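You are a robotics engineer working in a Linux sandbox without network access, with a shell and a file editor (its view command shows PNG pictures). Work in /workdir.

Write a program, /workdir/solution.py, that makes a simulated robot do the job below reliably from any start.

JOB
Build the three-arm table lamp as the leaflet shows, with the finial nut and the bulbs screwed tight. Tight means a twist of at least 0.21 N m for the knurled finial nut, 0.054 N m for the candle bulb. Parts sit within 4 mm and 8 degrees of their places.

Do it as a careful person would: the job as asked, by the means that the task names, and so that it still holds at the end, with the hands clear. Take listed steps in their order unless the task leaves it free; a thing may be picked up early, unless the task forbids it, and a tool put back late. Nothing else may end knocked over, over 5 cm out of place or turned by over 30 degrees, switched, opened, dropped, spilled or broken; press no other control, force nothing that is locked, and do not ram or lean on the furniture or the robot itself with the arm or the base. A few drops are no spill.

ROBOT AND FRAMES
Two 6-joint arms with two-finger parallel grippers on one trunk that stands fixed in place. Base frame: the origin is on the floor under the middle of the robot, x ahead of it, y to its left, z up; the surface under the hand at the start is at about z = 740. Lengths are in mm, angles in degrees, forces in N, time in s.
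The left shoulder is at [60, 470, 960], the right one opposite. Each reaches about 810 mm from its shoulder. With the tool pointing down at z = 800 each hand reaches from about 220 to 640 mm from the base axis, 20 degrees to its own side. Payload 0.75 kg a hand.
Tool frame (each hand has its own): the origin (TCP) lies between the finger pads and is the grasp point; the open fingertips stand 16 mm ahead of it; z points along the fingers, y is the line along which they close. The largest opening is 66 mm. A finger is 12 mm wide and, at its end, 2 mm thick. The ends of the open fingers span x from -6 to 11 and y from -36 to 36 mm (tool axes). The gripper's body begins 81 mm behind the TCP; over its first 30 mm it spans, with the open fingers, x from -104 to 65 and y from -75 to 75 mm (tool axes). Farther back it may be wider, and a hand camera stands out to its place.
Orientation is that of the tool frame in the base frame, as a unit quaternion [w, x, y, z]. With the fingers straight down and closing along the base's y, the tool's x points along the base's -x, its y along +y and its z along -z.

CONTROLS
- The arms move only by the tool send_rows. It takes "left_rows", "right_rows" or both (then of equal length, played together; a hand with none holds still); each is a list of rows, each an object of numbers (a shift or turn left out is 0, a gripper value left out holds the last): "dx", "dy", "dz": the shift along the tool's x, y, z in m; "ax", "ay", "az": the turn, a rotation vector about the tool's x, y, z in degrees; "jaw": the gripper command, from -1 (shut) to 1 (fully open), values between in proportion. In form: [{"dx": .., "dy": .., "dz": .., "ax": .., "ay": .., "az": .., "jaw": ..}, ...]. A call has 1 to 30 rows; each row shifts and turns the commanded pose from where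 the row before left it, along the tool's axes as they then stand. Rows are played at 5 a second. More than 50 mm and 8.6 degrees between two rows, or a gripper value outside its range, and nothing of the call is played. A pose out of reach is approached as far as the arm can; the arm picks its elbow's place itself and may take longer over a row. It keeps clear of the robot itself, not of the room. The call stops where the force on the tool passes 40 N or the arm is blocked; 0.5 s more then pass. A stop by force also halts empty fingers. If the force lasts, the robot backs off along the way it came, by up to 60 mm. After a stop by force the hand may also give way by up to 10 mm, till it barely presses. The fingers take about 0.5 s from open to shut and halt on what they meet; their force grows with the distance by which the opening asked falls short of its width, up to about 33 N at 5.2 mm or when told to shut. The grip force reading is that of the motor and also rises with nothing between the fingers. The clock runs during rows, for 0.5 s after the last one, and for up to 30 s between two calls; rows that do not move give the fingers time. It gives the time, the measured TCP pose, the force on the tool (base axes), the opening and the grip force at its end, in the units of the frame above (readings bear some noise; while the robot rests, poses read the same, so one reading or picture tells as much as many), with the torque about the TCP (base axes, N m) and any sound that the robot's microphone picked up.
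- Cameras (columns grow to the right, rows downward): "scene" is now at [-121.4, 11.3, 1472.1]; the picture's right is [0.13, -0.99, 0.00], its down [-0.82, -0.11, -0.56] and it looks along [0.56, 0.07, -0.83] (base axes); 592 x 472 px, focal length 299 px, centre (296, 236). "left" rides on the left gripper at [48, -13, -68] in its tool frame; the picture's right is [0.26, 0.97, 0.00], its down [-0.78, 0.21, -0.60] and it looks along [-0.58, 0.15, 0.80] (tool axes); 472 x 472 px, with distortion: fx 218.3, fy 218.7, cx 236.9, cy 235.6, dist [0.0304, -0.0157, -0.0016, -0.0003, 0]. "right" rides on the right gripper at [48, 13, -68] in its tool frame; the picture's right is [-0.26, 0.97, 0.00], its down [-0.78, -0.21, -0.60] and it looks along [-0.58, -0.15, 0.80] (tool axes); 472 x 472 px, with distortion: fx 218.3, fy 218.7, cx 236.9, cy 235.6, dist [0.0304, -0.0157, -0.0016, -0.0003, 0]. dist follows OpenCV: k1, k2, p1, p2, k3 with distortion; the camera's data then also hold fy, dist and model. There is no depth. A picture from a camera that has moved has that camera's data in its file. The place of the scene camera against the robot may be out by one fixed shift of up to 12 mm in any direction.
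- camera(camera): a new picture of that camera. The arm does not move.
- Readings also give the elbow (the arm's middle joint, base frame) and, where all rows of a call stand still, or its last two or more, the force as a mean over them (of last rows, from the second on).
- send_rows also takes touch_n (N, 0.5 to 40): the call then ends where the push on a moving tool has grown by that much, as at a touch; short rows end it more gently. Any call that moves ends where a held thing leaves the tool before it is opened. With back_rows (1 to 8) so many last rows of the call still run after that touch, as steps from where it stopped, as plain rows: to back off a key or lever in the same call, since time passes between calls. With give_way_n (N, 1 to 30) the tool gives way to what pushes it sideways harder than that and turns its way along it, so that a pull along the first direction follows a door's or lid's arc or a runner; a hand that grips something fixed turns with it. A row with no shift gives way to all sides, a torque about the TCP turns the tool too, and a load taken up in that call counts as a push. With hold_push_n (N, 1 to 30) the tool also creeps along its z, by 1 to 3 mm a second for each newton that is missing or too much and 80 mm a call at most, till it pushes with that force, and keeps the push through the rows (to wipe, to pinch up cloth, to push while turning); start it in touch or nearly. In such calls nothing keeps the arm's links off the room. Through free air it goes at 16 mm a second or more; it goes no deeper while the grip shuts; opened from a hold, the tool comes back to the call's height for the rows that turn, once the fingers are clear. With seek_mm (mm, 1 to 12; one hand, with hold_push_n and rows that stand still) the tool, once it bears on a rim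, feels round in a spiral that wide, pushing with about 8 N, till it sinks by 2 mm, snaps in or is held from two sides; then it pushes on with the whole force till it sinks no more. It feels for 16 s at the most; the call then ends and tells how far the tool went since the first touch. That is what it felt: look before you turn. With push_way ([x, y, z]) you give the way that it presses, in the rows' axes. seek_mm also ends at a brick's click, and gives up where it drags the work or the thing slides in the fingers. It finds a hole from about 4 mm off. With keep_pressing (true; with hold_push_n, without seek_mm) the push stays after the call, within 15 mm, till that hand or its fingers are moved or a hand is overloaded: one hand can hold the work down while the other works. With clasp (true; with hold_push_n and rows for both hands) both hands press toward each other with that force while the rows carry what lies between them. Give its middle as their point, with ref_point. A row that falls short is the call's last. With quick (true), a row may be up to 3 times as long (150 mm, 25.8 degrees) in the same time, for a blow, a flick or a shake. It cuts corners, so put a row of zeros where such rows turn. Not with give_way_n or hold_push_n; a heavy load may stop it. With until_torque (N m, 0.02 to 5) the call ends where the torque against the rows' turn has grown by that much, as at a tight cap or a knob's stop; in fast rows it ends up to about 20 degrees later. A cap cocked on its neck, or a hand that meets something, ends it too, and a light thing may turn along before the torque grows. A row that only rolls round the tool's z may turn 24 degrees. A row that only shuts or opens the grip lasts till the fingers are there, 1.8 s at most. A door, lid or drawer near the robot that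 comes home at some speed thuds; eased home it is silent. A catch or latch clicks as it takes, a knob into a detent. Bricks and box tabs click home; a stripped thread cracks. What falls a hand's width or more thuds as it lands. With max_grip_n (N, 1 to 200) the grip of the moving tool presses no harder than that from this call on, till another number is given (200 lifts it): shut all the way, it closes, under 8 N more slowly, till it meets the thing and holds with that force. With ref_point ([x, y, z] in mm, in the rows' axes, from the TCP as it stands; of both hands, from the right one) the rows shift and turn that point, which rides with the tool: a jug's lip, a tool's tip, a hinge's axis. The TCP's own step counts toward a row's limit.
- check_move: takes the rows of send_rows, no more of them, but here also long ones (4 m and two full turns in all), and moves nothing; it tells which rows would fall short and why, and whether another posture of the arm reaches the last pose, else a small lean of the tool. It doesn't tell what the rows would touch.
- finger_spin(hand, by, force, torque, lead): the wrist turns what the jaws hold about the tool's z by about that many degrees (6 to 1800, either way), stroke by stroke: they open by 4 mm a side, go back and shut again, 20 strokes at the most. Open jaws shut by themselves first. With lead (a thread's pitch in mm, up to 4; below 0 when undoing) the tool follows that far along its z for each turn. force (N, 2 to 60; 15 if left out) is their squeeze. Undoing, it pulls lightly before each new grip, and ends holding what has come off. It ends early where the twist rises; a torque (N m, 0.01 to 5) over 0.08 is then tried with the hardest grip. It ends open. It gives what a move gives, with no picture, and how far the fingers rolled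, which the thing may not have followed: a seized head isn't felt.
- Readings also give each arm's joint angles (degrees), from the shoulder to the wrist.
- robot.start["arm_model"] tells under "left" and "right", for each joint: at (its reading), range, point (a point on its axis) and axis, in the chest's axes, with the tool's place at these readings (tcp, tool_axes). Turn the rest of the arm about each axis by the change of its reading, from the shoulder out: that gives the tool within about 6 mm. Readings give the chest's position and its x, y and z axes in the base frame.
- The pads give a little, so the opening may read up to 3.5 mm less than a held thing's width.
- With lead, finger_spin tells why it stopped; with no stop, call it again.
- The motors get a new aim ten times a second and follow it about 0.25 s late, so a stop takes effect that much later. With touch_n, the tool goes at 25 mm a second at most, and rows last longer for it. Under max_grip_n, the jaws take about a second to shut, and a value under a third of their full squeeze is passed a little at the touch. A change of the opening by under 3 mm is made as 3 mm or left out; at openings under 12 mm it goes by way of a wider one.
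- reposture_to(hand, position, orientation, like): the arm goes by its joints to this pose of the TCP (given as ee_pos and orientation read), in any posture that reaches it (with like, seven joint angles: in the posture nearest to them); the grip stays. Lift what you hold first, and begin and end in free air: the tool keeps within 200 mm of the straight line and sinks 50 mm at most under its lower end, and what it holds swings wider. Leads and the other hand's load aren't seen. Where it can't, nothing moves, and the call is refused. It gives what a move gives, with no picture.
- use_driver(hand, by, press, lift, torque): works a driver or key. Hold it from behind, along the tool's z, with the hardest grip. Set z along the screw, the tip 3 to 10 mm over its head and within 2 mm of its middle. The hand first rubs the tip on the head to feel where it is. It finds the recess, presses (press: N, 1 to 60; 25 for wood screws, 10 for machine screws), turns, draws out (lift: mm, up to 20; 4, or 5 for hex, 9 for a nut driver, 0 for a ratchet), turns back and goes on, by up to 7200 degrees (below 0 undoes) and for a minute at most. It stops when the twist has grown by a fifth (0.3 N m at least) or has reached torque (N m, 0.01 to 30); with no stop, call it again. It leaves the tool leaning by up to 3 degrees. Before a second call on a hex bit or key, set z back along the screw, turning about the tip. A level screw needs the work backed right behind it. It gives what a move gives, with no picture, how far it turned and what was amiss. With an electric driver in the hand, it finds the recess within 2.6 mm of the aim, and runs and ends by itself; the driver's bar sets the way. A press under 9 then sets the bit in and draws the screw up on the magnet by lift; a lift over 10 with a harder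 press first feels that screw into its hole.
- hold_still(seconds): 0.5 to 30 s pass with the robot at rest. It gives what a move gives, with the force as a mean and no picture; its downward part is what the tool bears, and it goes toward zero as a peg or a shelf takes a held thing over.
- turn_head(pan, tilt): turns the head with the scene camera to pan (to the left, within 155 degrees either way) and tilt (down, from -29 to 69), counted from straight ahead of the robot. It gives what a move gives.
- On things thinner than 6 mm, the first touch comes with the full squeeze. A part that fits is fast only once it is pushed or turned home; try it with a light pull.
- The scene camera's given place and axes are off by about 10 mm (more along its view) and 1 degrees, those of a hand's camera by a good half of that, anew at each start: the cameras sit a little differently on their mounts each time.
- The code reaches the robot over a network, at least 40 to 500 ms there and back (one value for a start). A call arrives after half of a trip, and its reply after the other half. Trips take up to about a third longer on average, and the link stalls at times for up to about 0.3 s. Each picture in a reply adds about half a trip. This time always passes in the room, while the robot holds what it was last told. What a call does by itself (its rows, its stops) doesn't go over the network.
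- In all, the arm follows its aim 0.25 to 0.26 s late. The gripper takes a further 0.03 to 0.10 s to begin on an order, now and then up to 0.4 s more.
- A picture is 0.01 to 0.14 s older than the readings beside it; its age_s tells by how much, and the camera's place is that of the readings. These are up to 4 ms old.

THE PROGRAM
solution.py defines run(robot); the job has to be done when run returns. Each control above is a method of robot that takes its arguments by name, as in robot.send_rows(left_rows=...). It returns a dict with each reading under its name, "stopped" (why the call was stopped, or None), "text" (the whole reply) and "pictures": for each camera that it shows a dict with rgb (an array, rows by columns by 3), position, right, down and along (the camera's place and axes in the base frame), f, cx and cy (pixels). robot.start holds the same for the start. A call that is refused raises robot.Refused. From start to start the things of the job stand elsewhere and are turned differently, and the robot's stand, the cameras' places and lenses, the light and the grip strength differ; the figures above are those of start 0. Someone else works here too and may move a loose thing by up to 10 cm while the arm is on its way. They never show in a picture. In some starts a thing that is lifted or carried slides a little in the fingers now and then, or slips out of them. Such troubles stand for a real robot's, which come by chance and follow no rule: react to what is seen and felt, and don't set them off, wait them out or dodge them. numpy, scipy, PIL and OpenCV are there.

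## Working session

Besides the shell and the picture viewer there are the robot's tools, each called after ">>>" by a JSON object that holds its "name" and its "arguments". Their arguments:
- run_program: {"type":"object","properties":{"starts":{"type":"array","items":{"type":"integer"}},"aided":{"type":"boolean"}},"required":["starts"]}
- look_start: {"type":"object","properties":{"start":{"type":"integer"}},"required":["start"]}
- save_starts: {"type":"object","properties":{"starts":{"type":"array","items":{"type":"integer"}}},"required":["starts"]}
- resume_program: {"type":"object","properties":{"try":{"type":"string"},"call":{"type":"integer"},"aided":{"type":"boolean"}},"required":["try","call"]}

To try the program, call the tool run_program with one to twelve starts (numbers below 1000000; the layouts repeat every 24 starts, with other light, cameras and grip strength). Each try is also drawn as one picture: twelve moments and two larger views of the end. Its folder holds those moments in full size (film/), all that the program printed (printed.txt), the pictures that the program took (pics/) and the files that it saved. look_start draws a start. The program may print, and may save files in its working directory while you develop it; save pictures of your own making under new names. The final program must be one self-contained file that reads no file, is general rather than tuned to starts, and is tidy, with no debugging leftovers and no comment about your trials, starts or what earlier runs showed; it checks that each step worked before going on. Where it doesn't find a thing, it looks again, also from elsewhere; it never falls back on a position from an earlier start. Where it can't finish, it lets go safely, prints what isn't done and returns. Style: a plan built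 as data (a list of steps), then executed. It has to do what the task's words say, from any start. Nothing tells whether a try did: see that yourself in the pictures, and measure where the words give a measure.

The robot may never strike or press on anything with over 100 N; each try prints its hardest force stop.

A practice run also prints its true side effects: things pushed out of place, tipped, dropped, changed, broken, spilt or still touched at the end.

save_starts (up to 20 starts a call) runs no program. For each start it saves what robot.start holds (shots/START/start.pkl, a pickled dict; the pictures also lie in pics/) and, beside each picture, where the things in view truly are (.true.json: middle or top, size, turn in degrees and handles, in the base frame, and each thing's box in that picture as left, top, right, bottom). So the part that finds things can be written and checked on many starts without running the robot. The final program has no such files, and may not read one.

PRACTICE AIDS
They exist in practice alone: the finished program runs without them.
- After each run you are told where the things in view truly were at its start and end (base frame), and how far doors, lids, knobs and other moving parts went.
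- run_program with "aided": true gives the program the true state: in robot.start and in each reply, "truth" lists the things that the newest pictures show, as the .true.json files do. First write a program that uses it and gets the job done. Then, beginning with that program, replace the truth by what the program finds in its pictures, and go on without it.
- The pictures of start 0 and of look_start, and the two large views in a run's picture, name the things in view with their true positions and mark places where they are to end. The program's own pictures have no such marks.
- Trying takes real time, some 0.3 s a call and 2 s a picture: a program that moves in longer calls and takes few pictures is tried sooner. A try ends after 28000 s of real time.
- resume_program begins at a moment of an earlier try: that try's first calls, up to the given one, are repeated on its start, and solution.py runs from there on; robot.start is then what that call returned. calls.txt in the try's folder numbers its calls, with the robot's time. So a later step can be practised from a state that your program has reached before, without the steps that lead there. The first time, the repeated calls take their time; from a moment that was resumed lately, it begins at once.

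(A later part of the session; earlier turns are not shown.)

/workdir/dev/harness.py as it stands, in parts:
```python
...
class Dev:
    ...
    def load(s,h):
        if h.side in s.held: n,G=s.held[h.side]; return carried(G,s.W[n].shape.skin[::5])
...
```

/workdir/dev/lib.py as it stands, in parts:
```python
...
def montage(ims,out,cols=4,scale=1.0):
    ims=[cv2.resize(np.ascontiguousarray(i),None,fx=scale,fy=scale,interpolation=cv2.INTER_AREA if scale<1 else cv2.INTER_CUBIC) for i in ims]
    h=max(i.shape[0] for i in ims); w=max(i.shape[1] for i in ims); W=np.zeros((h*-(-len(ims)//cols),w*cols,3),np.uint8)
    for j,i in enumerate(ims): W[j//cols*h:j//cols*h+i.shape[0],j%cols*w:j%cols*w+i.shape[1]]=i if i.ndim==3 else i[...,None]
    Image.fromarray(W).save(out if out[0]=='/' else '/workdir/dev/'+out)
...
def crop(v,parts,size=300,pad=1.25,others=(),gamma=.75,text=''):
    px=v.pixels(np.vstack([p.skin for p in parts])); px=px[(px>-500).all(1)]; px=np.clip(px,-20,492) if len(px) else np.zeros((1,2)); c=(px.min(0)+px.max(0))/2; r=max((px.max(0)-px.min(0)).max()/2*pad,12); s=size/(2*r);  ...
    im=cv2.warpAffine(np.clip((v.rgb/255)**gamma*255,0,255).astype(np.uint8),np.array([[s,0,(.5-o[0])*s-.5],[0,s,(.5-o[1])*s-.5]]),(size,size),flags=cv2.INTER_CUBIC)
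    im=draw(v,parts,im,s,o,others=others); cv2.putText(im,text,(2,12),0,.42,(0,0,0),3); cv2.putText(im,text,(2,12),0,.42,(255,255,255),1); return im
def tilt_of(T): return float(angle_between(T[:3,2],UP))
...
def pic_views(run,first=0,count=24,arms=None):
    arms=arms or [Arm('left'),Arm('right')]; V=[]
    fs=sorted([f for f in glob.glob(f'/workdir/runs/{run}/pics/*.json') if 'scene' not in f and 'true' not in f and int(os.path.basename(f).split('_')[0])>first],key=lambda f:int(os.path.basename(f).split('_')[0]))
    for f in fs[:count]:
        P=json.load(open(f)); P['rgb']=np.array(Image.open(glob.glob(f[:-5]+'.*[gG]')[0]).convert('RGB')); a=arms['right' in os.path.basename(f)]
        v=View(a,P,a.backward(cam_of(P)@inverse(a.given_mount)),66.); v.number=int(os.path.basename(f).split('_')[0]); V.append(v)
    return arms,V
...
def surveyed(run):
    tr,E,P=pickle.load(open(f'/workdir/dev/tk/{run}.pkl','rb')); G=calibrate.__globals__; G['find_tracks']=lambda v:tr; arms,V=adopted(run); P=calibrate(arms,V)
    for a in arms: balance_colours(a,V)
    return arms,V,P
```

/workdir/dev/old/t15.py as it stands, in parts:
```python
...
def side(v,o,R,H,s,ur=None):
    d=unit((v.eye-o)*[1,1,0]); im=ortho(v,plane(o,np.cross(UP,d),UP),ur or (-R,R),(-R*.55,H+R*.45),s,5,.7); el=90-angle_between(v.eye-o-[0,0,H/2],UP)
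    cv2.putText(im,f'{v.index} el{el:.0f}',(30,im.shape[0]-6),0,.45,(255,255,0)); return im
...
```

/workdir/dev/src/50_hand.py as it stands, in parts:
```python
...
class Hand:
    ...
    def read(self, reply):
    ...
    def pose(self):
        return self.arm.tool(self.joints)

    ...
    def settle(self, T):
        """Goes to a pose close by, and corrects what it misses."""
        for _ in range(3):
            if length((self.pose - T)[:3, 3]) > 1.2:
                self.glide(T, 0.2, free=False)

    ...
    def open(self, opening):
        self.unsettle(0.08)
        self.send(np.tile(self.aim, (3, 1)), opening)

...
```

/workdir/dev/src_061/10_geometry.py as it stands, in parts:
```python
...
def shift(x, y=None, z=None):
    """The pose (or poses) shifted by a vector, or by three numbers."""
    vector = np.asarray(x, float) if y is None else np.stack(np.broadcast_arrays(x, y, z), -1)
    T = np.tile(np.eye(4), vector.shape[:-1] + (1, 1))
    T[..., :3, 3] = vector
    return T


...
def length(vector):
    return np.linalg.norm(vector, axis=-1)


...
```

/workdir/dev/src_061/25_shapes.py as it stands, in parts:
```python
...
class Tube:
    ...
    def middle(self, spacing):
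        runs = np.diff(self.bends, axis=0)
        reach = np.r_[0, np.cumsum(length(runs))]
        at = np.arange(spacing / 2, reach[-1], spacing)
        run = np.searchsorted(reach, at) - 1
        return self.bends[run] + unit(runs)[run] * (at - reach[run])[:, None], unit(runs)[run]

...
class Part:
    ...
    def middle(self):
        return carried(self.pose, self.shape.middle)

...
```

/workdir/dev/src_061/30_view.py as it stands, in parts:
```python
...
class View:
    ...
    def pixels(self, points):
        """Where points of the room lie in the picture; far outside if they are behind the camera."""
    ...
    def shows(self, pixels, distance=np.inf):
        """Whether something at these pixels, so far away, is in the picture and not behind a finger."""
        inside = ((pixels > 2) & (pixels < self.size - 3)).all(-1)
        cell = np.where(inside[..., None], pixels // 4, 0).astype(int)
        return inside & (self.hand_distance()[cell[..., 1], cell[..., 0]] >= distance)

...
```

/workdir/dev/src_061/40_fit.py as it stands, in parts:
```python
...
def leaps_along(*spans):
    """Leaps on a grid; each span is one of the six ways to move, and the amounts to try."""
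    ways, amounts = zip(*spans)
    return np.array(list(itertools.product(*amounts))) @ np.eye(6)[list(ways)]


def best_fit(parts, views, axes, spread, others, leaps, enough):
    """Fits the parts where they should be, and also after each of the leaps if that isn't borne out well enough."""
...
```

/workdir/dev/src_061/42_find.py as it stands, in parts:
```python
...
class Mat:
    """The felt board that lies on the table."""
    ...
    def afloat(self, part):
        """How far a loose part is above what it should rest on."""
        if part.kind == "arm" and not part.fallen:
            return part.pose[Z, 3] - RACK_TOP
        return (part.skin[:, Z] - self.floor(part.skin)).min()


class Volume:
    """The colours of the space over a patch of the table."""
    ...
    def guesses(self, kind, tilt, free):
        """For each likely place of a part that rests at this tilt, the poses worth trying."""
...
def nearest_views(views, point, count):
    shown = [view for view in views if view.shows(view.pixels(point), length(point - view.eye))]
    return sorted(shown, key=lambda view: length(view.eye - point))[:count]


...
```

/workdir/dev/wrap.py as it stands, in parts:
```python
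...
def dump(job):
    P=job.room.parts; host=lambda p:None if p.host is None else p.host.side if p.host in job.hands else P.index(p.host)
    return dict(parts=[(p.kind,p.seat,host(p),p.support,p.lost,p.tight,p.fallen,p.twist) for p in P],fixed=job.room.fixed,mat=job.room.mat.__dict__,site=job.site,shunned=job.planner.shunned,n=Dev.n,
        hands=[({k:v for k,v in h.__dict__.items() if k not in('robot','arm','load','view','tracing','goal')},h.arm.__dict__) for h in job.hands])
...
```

View /workdir/dev/a.png

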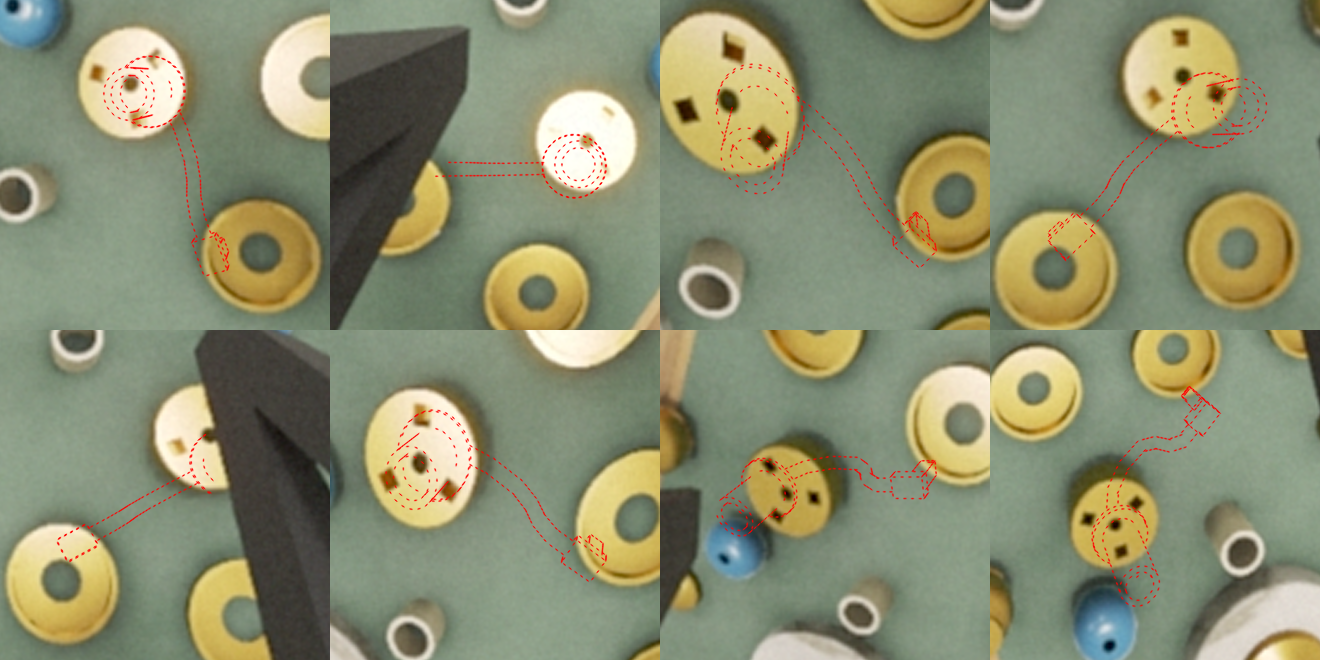

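```bash
cd /workdir/dev; python3 - <<'E'
from PIL import Image
import glob,json,numpy as np,os
def near(run,n,side):
    fs=sorted(glob.glob(f'/workdir/runs/{run}/pics/*_{side}.png'),key=lambda f:int(os.path.basename(f).split('_')[0])); return fs
for r in ('061_start77','061_start69'):
    L=open(f'/workdir/runs/{r}/calls.txt').read().splitlines(); print([l[:60] for l in L if 'stop' in l][:12], len(L))
a=Image.open('/workdir/runs/061_start77/film.png').crop((0,600,1280,1000)); b=Image.open('/workdir/runs/061_start69/film.png').crop((0,600,1280,1000))
W=Image.new('RGB',(1280,800)); W.paste(a,(0,0)); W.paste(b,(0,400)); W.save('a.png')
E
ls ../runs/061_start69/pics | sort -n | tail -3
```

```text
[] 1118
[] 534
583_right.png
585_right.json
585_right.png
```

View /workdir/dev/a.png

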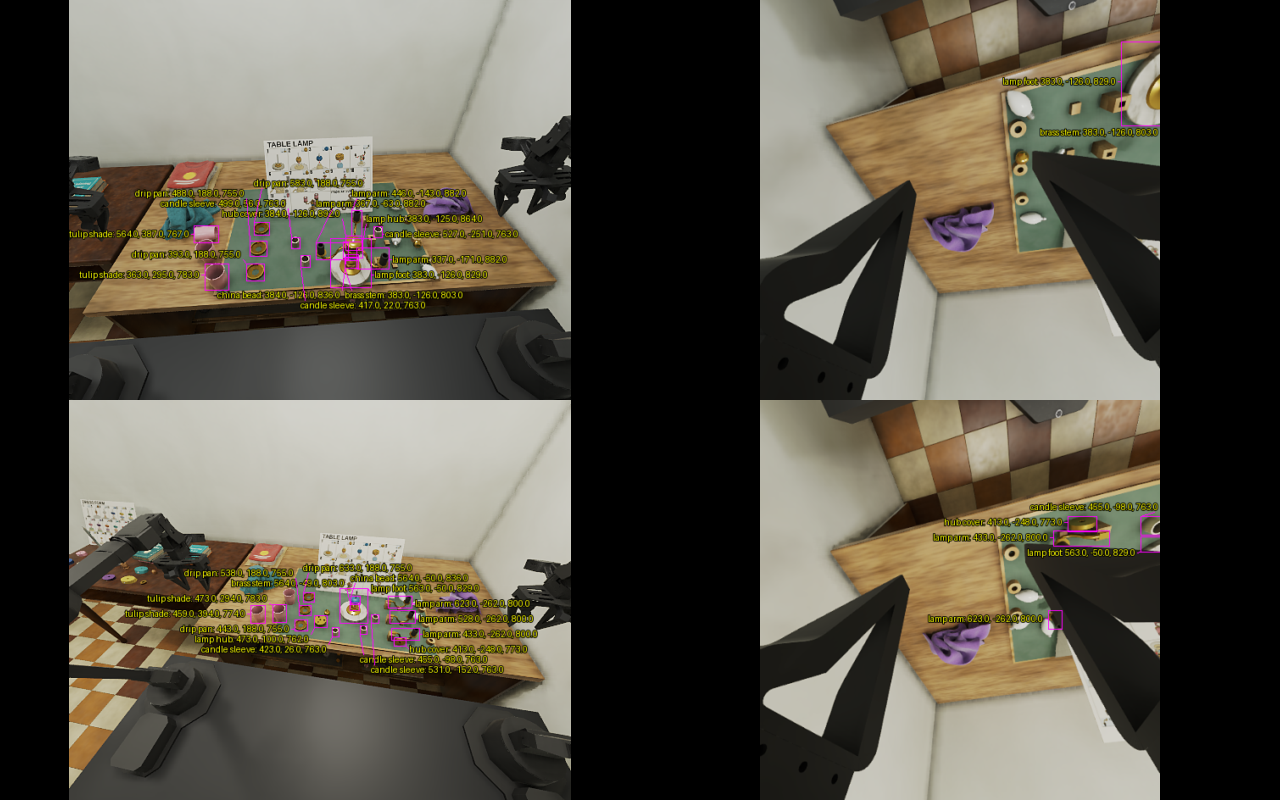

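```bash
cd /workdir/dev; export OPENBLAS_NUM_THREADS=1; cat > t42.py <<'E'
from lib import *
ims=[]
for run,kind,near in (('061_start77','nut',(470,-372,750)),('061_start69','cover',(415,-248,750))):
    arms,V,P=surveyed(run); mat=Mat(V); n=max(int(os.path.basename(f).split('_')[0]) for f in glob.glob(f'/workdir/runs/{run}/pics/*.json'))
    _,W=pic_views(run,n-75,99,arms); near=np.array(near,float); print(run,len(W))
    g=Part(kind,shift(near+[0,0,5])); ims+=[crop(v,[g],260,3.5,text=str(v.number)) for v in nearest_views(W,near,5)]
    pickle.dump(([a.__dict__ for a in arms],mat.__dict__,n),open(f'rp_{run}.pkl','wb'))
    vol=Volume(W,mat,near-150,near+150)
    for tilt in range(0,181,30):
        t=time.time(); out=[]
        for poses in vol.guesses(kind,tilt,True):
            p=max(poses,key=lambda g:vol.settle(g,[],4,(9,5,2.5))); out.append((vol.settle(p,[],7,(4,2,1.2)),p))
        s,p=max(out,key=lambda o:o[0]); print(tilt,round(s,2),p.middle.round(),round(tilt_of(p.pose)),round(mat.afloat(p),1),[round(o[0],2) for o in out],f'{time.time()-t:.1f}s')
montage(ims,'a.png',cols=5)
E
python3 t42.py 2>&1 | sed 's/np.float64//g'
```

```text
061_start77 36
0 0.21 [ 469. -380.  765.] 0 -0.1 [(0.21), (0.2), (0.1)] 0.2s
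30 0.36 [ 461. -378.  771.] 46 1.1 [(0.36), (0.15), (0.17), (0.15)] 1.4s
60 0.35 [ 462. -378.  771.] 48 0.5 [(0.35), (0.11), (0.18)] 1.0s
90 0.18 [ 465. -384.  765.] 89 1.4 [(0.18), (0.12), (0.12)] 1.0s
120 0.21 [ 471. -376.  759.] 124 -0.3 [(0.21), (0.15), (0.11), (0.12)] 1.3s
150 0.22 [ 539. -256.  763.] 155 -1.2 [(0.21), (0.16), (0.22), (0.14)] 1.2s
180 0.24 [ 462. -379.  762.] 180 -2.9 [(0.24), (0.15)] 0.1s
061_start69 35
0 0.12 [ 427. -251.  757.] 0 1.2 [(0.12), (0.08), (0.08), (0.06), (0.09)] 0.3s
30 0.18 [ 425. -249.  767.] 37 -1.9 [(0.18), (0.11), (0.08), (0.11)] 1.4s
60 0.23 [ 423. -245.  775.] 60 2.5 [(0.23), (0.19), (0.13), (0.13)] 1.5s
90 0.51 [ 418. -247.  773.] 90 0.5 [(0.51), (0.21), (0.15), (0.16)] 1.6s
120 0.21 [ 422. -248.  768.] 109 -3.1 [(0.21), (0.18), (0.17), (0.14)] 1.6s
150 0.19 [ 420. -249.  763.] 143 -1.3 [(0.19), (0.09), (0.12), (0.11)] 1.4s
180 0.13 [ 427. -251.  754.] 180 -1.5 [(0.13), (0.08), (0.05), (0.08), (0.08)] 0.3s
```

View /workdir/dev/a.png

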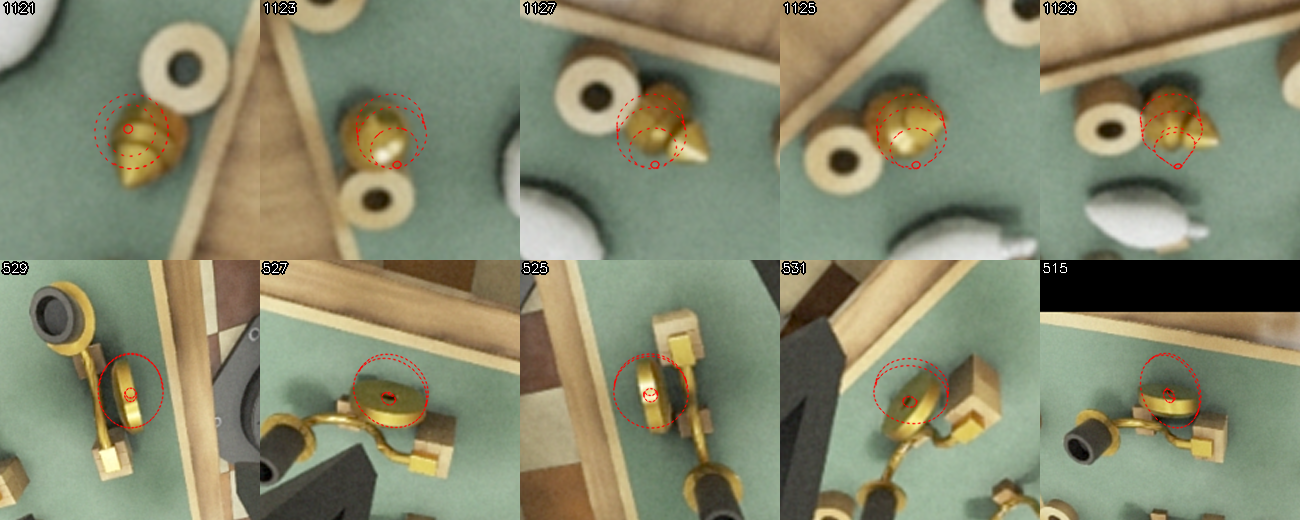

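```bash
cd /workdir/dev; grep -n -A3 '"rack"' src/25_shapes.py; python3 - <<'E'
import glob,os,json,re,numpy as np
L=open('/workdir/runs/061_start77/calls.txt').read().splitlines()
fs=sorted([f for f in glob.glob('/workdir/runs/061_start77/pics/*.json')],key=lambda f:int(os.path.basename(f).split('_')[0]))
out=[]
for f in fs:
    n=int(os.path.basename(f).split('_')[0]); P=json.load(open(f))
    if 'right' in f and P['position'][2]<900 and n>300: out.append(f"{n}:{np.round(P['position']).astype(int).tolist()}")
print(' '.join(out[:70]).replace(', ',','))
E
```

```text
213:    "rack": Shape(Block(WOOD, (-11, -11, 0), (11, 11, 45)), Block(WOOD, (53, -9, 0), (69, 9, 14)),
214-                  Lathe(WOOD, bored(6.2, (16, 0), (16, 16)), (170.3, 10.2, 0))),
215-}
216-
336:[219,22,834] 389:[315,7,882] 391:[328,8,846] 393:[336,9,826] 396:[341,12,817] 398:[341,11,861] 415:[450,-74,888] 446:[388,-75,870] 448:[418,-73,846] 450:[431,-71,832] 458:[275,-152,862] 461:[508,-102,837] 463:[528,-86,813] 465:[540,-76,800] 468:[545,-72,793] 470:[545,-71,840] 472:[339,7,825] 475:[341,9,792] 479:[308,4,828] 483:[565,-138,882] 485:[566,-134,862] 488:[567,-133,852] 493:[495,-267,885] 496:[496,-267,855] 527:[393,-49,864] 529:[394,-48,846] 532:[393,-49,832] 534:[392,-49,876] 536:[423,-401,862] 541:[444,-427,862] 547:[492,-344,864] 553:[457,-338,861] 558:[470,-434,860] 564:[510,-357,849] 569:[435,-354,852] 574:[421,-368,863] 577:[421,-369,834] 582:[420,-365,885] 628:[469,-270,889] 631:[470,-269,879] 663:[402,-191,894] 666:[402,-190,885] 692:[564,-278,885] 695:[564,-276,875] 749:[487,-424,899] 751:[485,-421,861]
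```

```bash
cd /workdir/dev; export OPENBLAS_NUM_THREADS=1; cat > t43.py <<'E'
from lib import *
run='061_start75'; arms,V,P=surveyed(run); _,W=pic_views(run,330,9999,arms); foot=Part('foot',shift(380,-40,750)); out=[]; last=None
for v in W:
    if not v.shows(v.pixels(foot.pose[:3,3]+[0,0,15])) or length(v.eye-foot.middle)>260: continue
    f=best_fit([foot],[v],foot.pose,[4,4,1,1,1,0],[],leaps_along((X,(-40,-20,0,20)),(Y,(-40,-20,0,20,40))),.33)
    if f.support>.3:
        foot.seat=shift(*(f.motion@foot.pose)[:2,3],750); p=foot.pose[:2,3]
        if last is None or length(p-last)>4: out.append(f'{v.number}{v.arm.side[0]}:{p.round()} {f.support:.2f}'); last=p
    if v.number>1000: break
print(' | '.join(out))
E
timeout 550 python3 t43.py
```

```text
342l:[394. -54.] 0.44 | 804r:[391. -50.] 0.33 | 823r:[385. -44.] 0.42 | 837r:[382. -38.] 0.43 | 852r:[380. -34.] 0.40 | 866r:[376. -28.] 0.41 | 880r:[370. -20.] 0.43 | 894r:[362. -14.] 0.37 | 907r:[360.  -7.] 0.40
```

```bash
cd /workdir/dev; wc -l src/*; cat src/42_find*
```

```text
    25 src/00_head.py
    67 src/10_geometry.py
    86 src/20_arm.py
   277 src/25_shapes.py
    87 src/30_view.py
   151 src/35_calibrate.py
   163 src/40_fit.py
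   153 src/42_find.py
   151 src/45_room.py
   162 src/50_hand.py
   169 src/55_grasp.py
   301 src/60_planner.py
   612 src/70_job.py
  2404 total


# ------------------------------------------------------------------ finding things

def looks(views, points):
    """How much each place of a table of points looks like each stuff, over the pictures that show it."""
    total, weights = np.zeros((STUFFS,) + points.shape[:-1], np.float32), np.full(points.shape[:-1], 0.05, np.float32)
    for view in views:
        pixels = view.pixels(points)
        weight = view.shows(pixels) * np.minimum(300 / length(points - view.eye), 2).astype(np.float32) ** 3
        rows = np.flatnonzero(weight.any(1))
        if len(rows):
            total[:, rows] += weight[rows] * stuff_map(view.colours(pixels[rows]))
            weights += weight
    return total / weights


def grid_over(low, high, step, height=0.0):
    x, y = np.meshgrid(*[np.arange(low[k], high[k], step) for k in (X, Y)], indexing="ij")
    return np.stack([x, y, np.full(x.shape, height)], -1)


class Mat:
    """The felt board that lies on the table."""

    BORDER = 8.0

    def __init__(self, views):
        grid = grid_over(*WORK_SPACE, 4, MAT_TOP)
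        patches, _ = ndimage.label(ndimage.binary_opening(looks(views, grid)[FELT] > 0.45))
        felt = grid[patches == np.bincount(patches[patches > 0]).argmax()]
        middle, size, turn = cv2.minAreaRect(felt[:, :2].astype(np.float32))
        self.frame, self.half = inverse(shift(*middle, 0) @ spin(Z, turn)), np.array(size) / 2 + 2 + self.BORDER

    def depth(self, points):
        """How far inside its edge the points lie."""
        return (self.half - np.abs(points @ self.frame[:2, :3].T + self.frame[:2, 3])).min(-1)

    def floor(self, points):
        return np.where(self.depth(points) > 0, MAT_TOP, TABLE_TOP)

    def afloat(self, part):
        """How far a loose part is above what it should rest on."""
        if part.kind == "arm" and not part.fallen:
            return part.pose[Z, 3] - RACK_TOP
        return (part.skin[:, Z] - self.floor(part.skin)).min()


class Volume:
    """The colours of the space over a patch of the table."""

    STEP, LAYERS = 5.0, 20

    def __init__(self, views, mat, low, high):
        self.views, self.mat, self.ground = views, mat, grid_over(low, high, self.STEP)
        self.ground[..., Z] = ndimage.uniform_filter(mat.floor(self.ground), 7)
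        self.heights = (np.arange(self.LAYERS) + 0.5) * self.STEP
        self.looks = np.stack([looks(views, self.ground + UP * height) for height in self.heights], 1)

    def likeness(self, shape, pose):
        """How well the shape, at this pose over each place of the ground, agrees with the colours."""
        size = int(shape.reach / self.STEP) + 4
        kernels = np.zeros((STUFFS, self.LAYERS, 2 * size + 1, 2 * size + 1), np.float32)
        for body in shape.bodies:
            cells = np.round(carried(pose, body.skin(2.5)) / self.STEP + [size, size, -0.5]).astype(int)
            cells = cells[(cells[:, Z] >= 0) & (cells[:, Z] < self.LAYERS)]
            np.add.at(kernels[body.stuff], (cells[:, Z], cells[:, X], cells[:, Y]), float(body.stuff != NOTHING))
        kernels /= kernels.sum()
        shadow = ndimage.binary_dilation(ndimage.binary_fill_holes(kernels.any((0, 1))))
        round_it = kernels.any((0, 2, 3))[:, None, None] & ndimage.binary_dilation(shadow, iterations=2) & ~shadow
        kernels[shape.stuff] -= 0.9 * round_it / round_it.sum()
        return sum(cv2.filter2D(self.looks[stuff, layer], -1, kernels[stuff, layer])
                   for stuff, layer in np.argwhere(kernels.any((2, 3))))

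    def guesses(self, kind, tilt, free):
        """For each likely place of a part that rests at this tilt, the poses worth trying."""
        poses, fallen = spin(Z, np.arange(0, 360, 15)) @ resting(kind, tilt), kind == "arm" and tilt != 0
        if kind == "arm" and not fallen:
            poses[:, Z, 3] = RACK_TOP - MAT_TOP
        upright = tilt % 180 == 0 and kind != "arm"
        likeness = np.array([self.likeness(SHAPES[kind], pose) for pose in (poses[:1] if upright else poses)])
        best = likeness.max(0)
        peaks = np.argwhere((best == ndimage.maximum_filter(best, 7)) & (best > 0.1) & free)
        others = [0, 2, 4, 6] if kind == "hub" else [0] if upright or kind == "arm" and not fallen else range(0, 24, 3)
        for i, j in sorted(peaks, key=lambda peak: -best[tuple(peak)])[:12 if upright else COUNTS[kind] + 3]:
            yield [Part(kind, shift(self.ground[i, j]) @ poses[(likeness[:, i, j].argmax() + k) % 24], fallen=fallen) for k in others]

    def find(self, kinds, known, taken, rounds):
        """Looks for parts of the listed kinds, away from the known parts and from points that are taken."""
        found = []
        for round_ in rounds:
            missing = Counter(kinds) - Counter(part.kind for part in found)
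            there, tried = known + found, []
            solid = cKDTree(np.vstack([taken] + [part.skin[::3] for part in there]))
            free = np.isinf(solid.query(self.ground + 12 * UP, distance_upper_bound=5)[0])
            for kind, tilt in [(kind, tilt) for kind in missing for tilt in round_.get(kind, ())]:
                for poses in self.guesses(kind, tilt, free):
                    poses = [guess for guess in poses if not any(guess.overlaps(other) for other in there)]
                    if poses:
                        part = max(poses, key=lambda guess: self.settle(guess, there, 4, (9, 5, 2.5)))
                        tried.append((self.settle(part, there, 7, (4, 2, 1.2)) - 0.02 * (tilt != 0), part))
            for support, part in sorted(tried, key=lambda pair: -pair[0]):
                part.support = support
                if support > 0.3 and missing[part.kind] and not any(part.overlaps(other) for other in found):
                    missing[part.kind] -= 1
                    found.append(part)
        return found

    def cloths(self, parts):
        """Points on the low heaps of cloth beside the mat."""
        heaps = ndimage.binary_opening((self.looks[CLOTH, 2] > 0.7) & (self.mat.depth(self.ground) < 0), iterations=2)
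        points = (self.ground + UP * np.minimum(ndimage.distance_transform_edt(heaps) * 4, 45)[..., None])[heaps]
        return points[cKDTree(np.vstack([part.skin for part in parts])).query(points)[0] > 15]

    def settle(self, part, others, count, reaches):
        """Fits a part whose place is roughly known; returns how well the pictures bear it out."""
        found = fit([part], nearest_views(self.views, part.middle, count), shift(part.middle), loose_spread(part), others, reaches)
        part.move(found.motion)
        return found.support * ramp(abs(self.mat.afloat(part)), 14, 4)


FINDING = [dict(foot=[0], arm=[0], bead=[0]),
           dict(stem=[0], hub=[0], cover=[0], nut=[0], pan=[0], sleeve=[0], bulb=[72, 100], shade=[0, 88]), RESTS]


def leaflet_points(views, spots):
    """The upright leaflet as a sheet of points, from the spots printed on it."""
    spots = spots[(spots[:, Z] > MAT_TOP + 15) & (spots[:, X] > 400) & (spots[:, X] < 1000) & (np.abs(spots[:, Y]) < 450)]
    trios = spots[np.random.default_rng(0).integers(len(spots), size=(300, 3))]
    normals = unit(np.cross(trios[:, 1] - trios[:, 0], trios[:, 2] - trios[:, 0]) + 1e-6)
    agree = np.abs(np.einsum("nkd,nd->nk", spots - trios[:, :1], normals)) < 3
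    printed = spots[agree[(agree.sum(1) * (np.abs(normals[:, Z]) < 0.6)).argmax()]]
    middle = printed.mean(0)
    normal = np.linalg.svd(printed - middle, full_matrices=False)[2][2]
    across = unit(np.cross(UP, normal))
    axes = np.array([across, np.cross(normal, across)])
    sheet = grid_over([-450, -400], [450, ((printed - middle) @ axes[1]).max() + 45], 5)[..., :2] @ axes + middle
    sheet = sheet[:, sheet[:, :, Z].mean(0) > MAT_TOP]
    strips, _ = ndimage.label(np.median(looks(views, sheet[:, 2:12])[WHITE], 1) > 0.8)
    paper = np.flatnonzero(np.isin(strips, np.flatnonzero(np.bincount(strips)[1:] > 8) + 1))
    return sheet[paper.min():paper.max() + 1].reshape(-1, 3)


def nearest_views(views, point, count):
    shown = [view for view in views if view.shows(view.pixels(point), length(point - view.eye))]
    return sorted(shown, key=lambda view: length(view.eye - point))[:count]


def loose_spread(part):
    """How far a loose part may be from a rough guess."""
    standing = abs(part.pose[Z, Z]) > 0.9
    tilt = dict(arm=1, shade=7).get(part.kind, 0) if standing else 7
    return np.array([5, 5, 2.5, tilt, tilt, 12])
```

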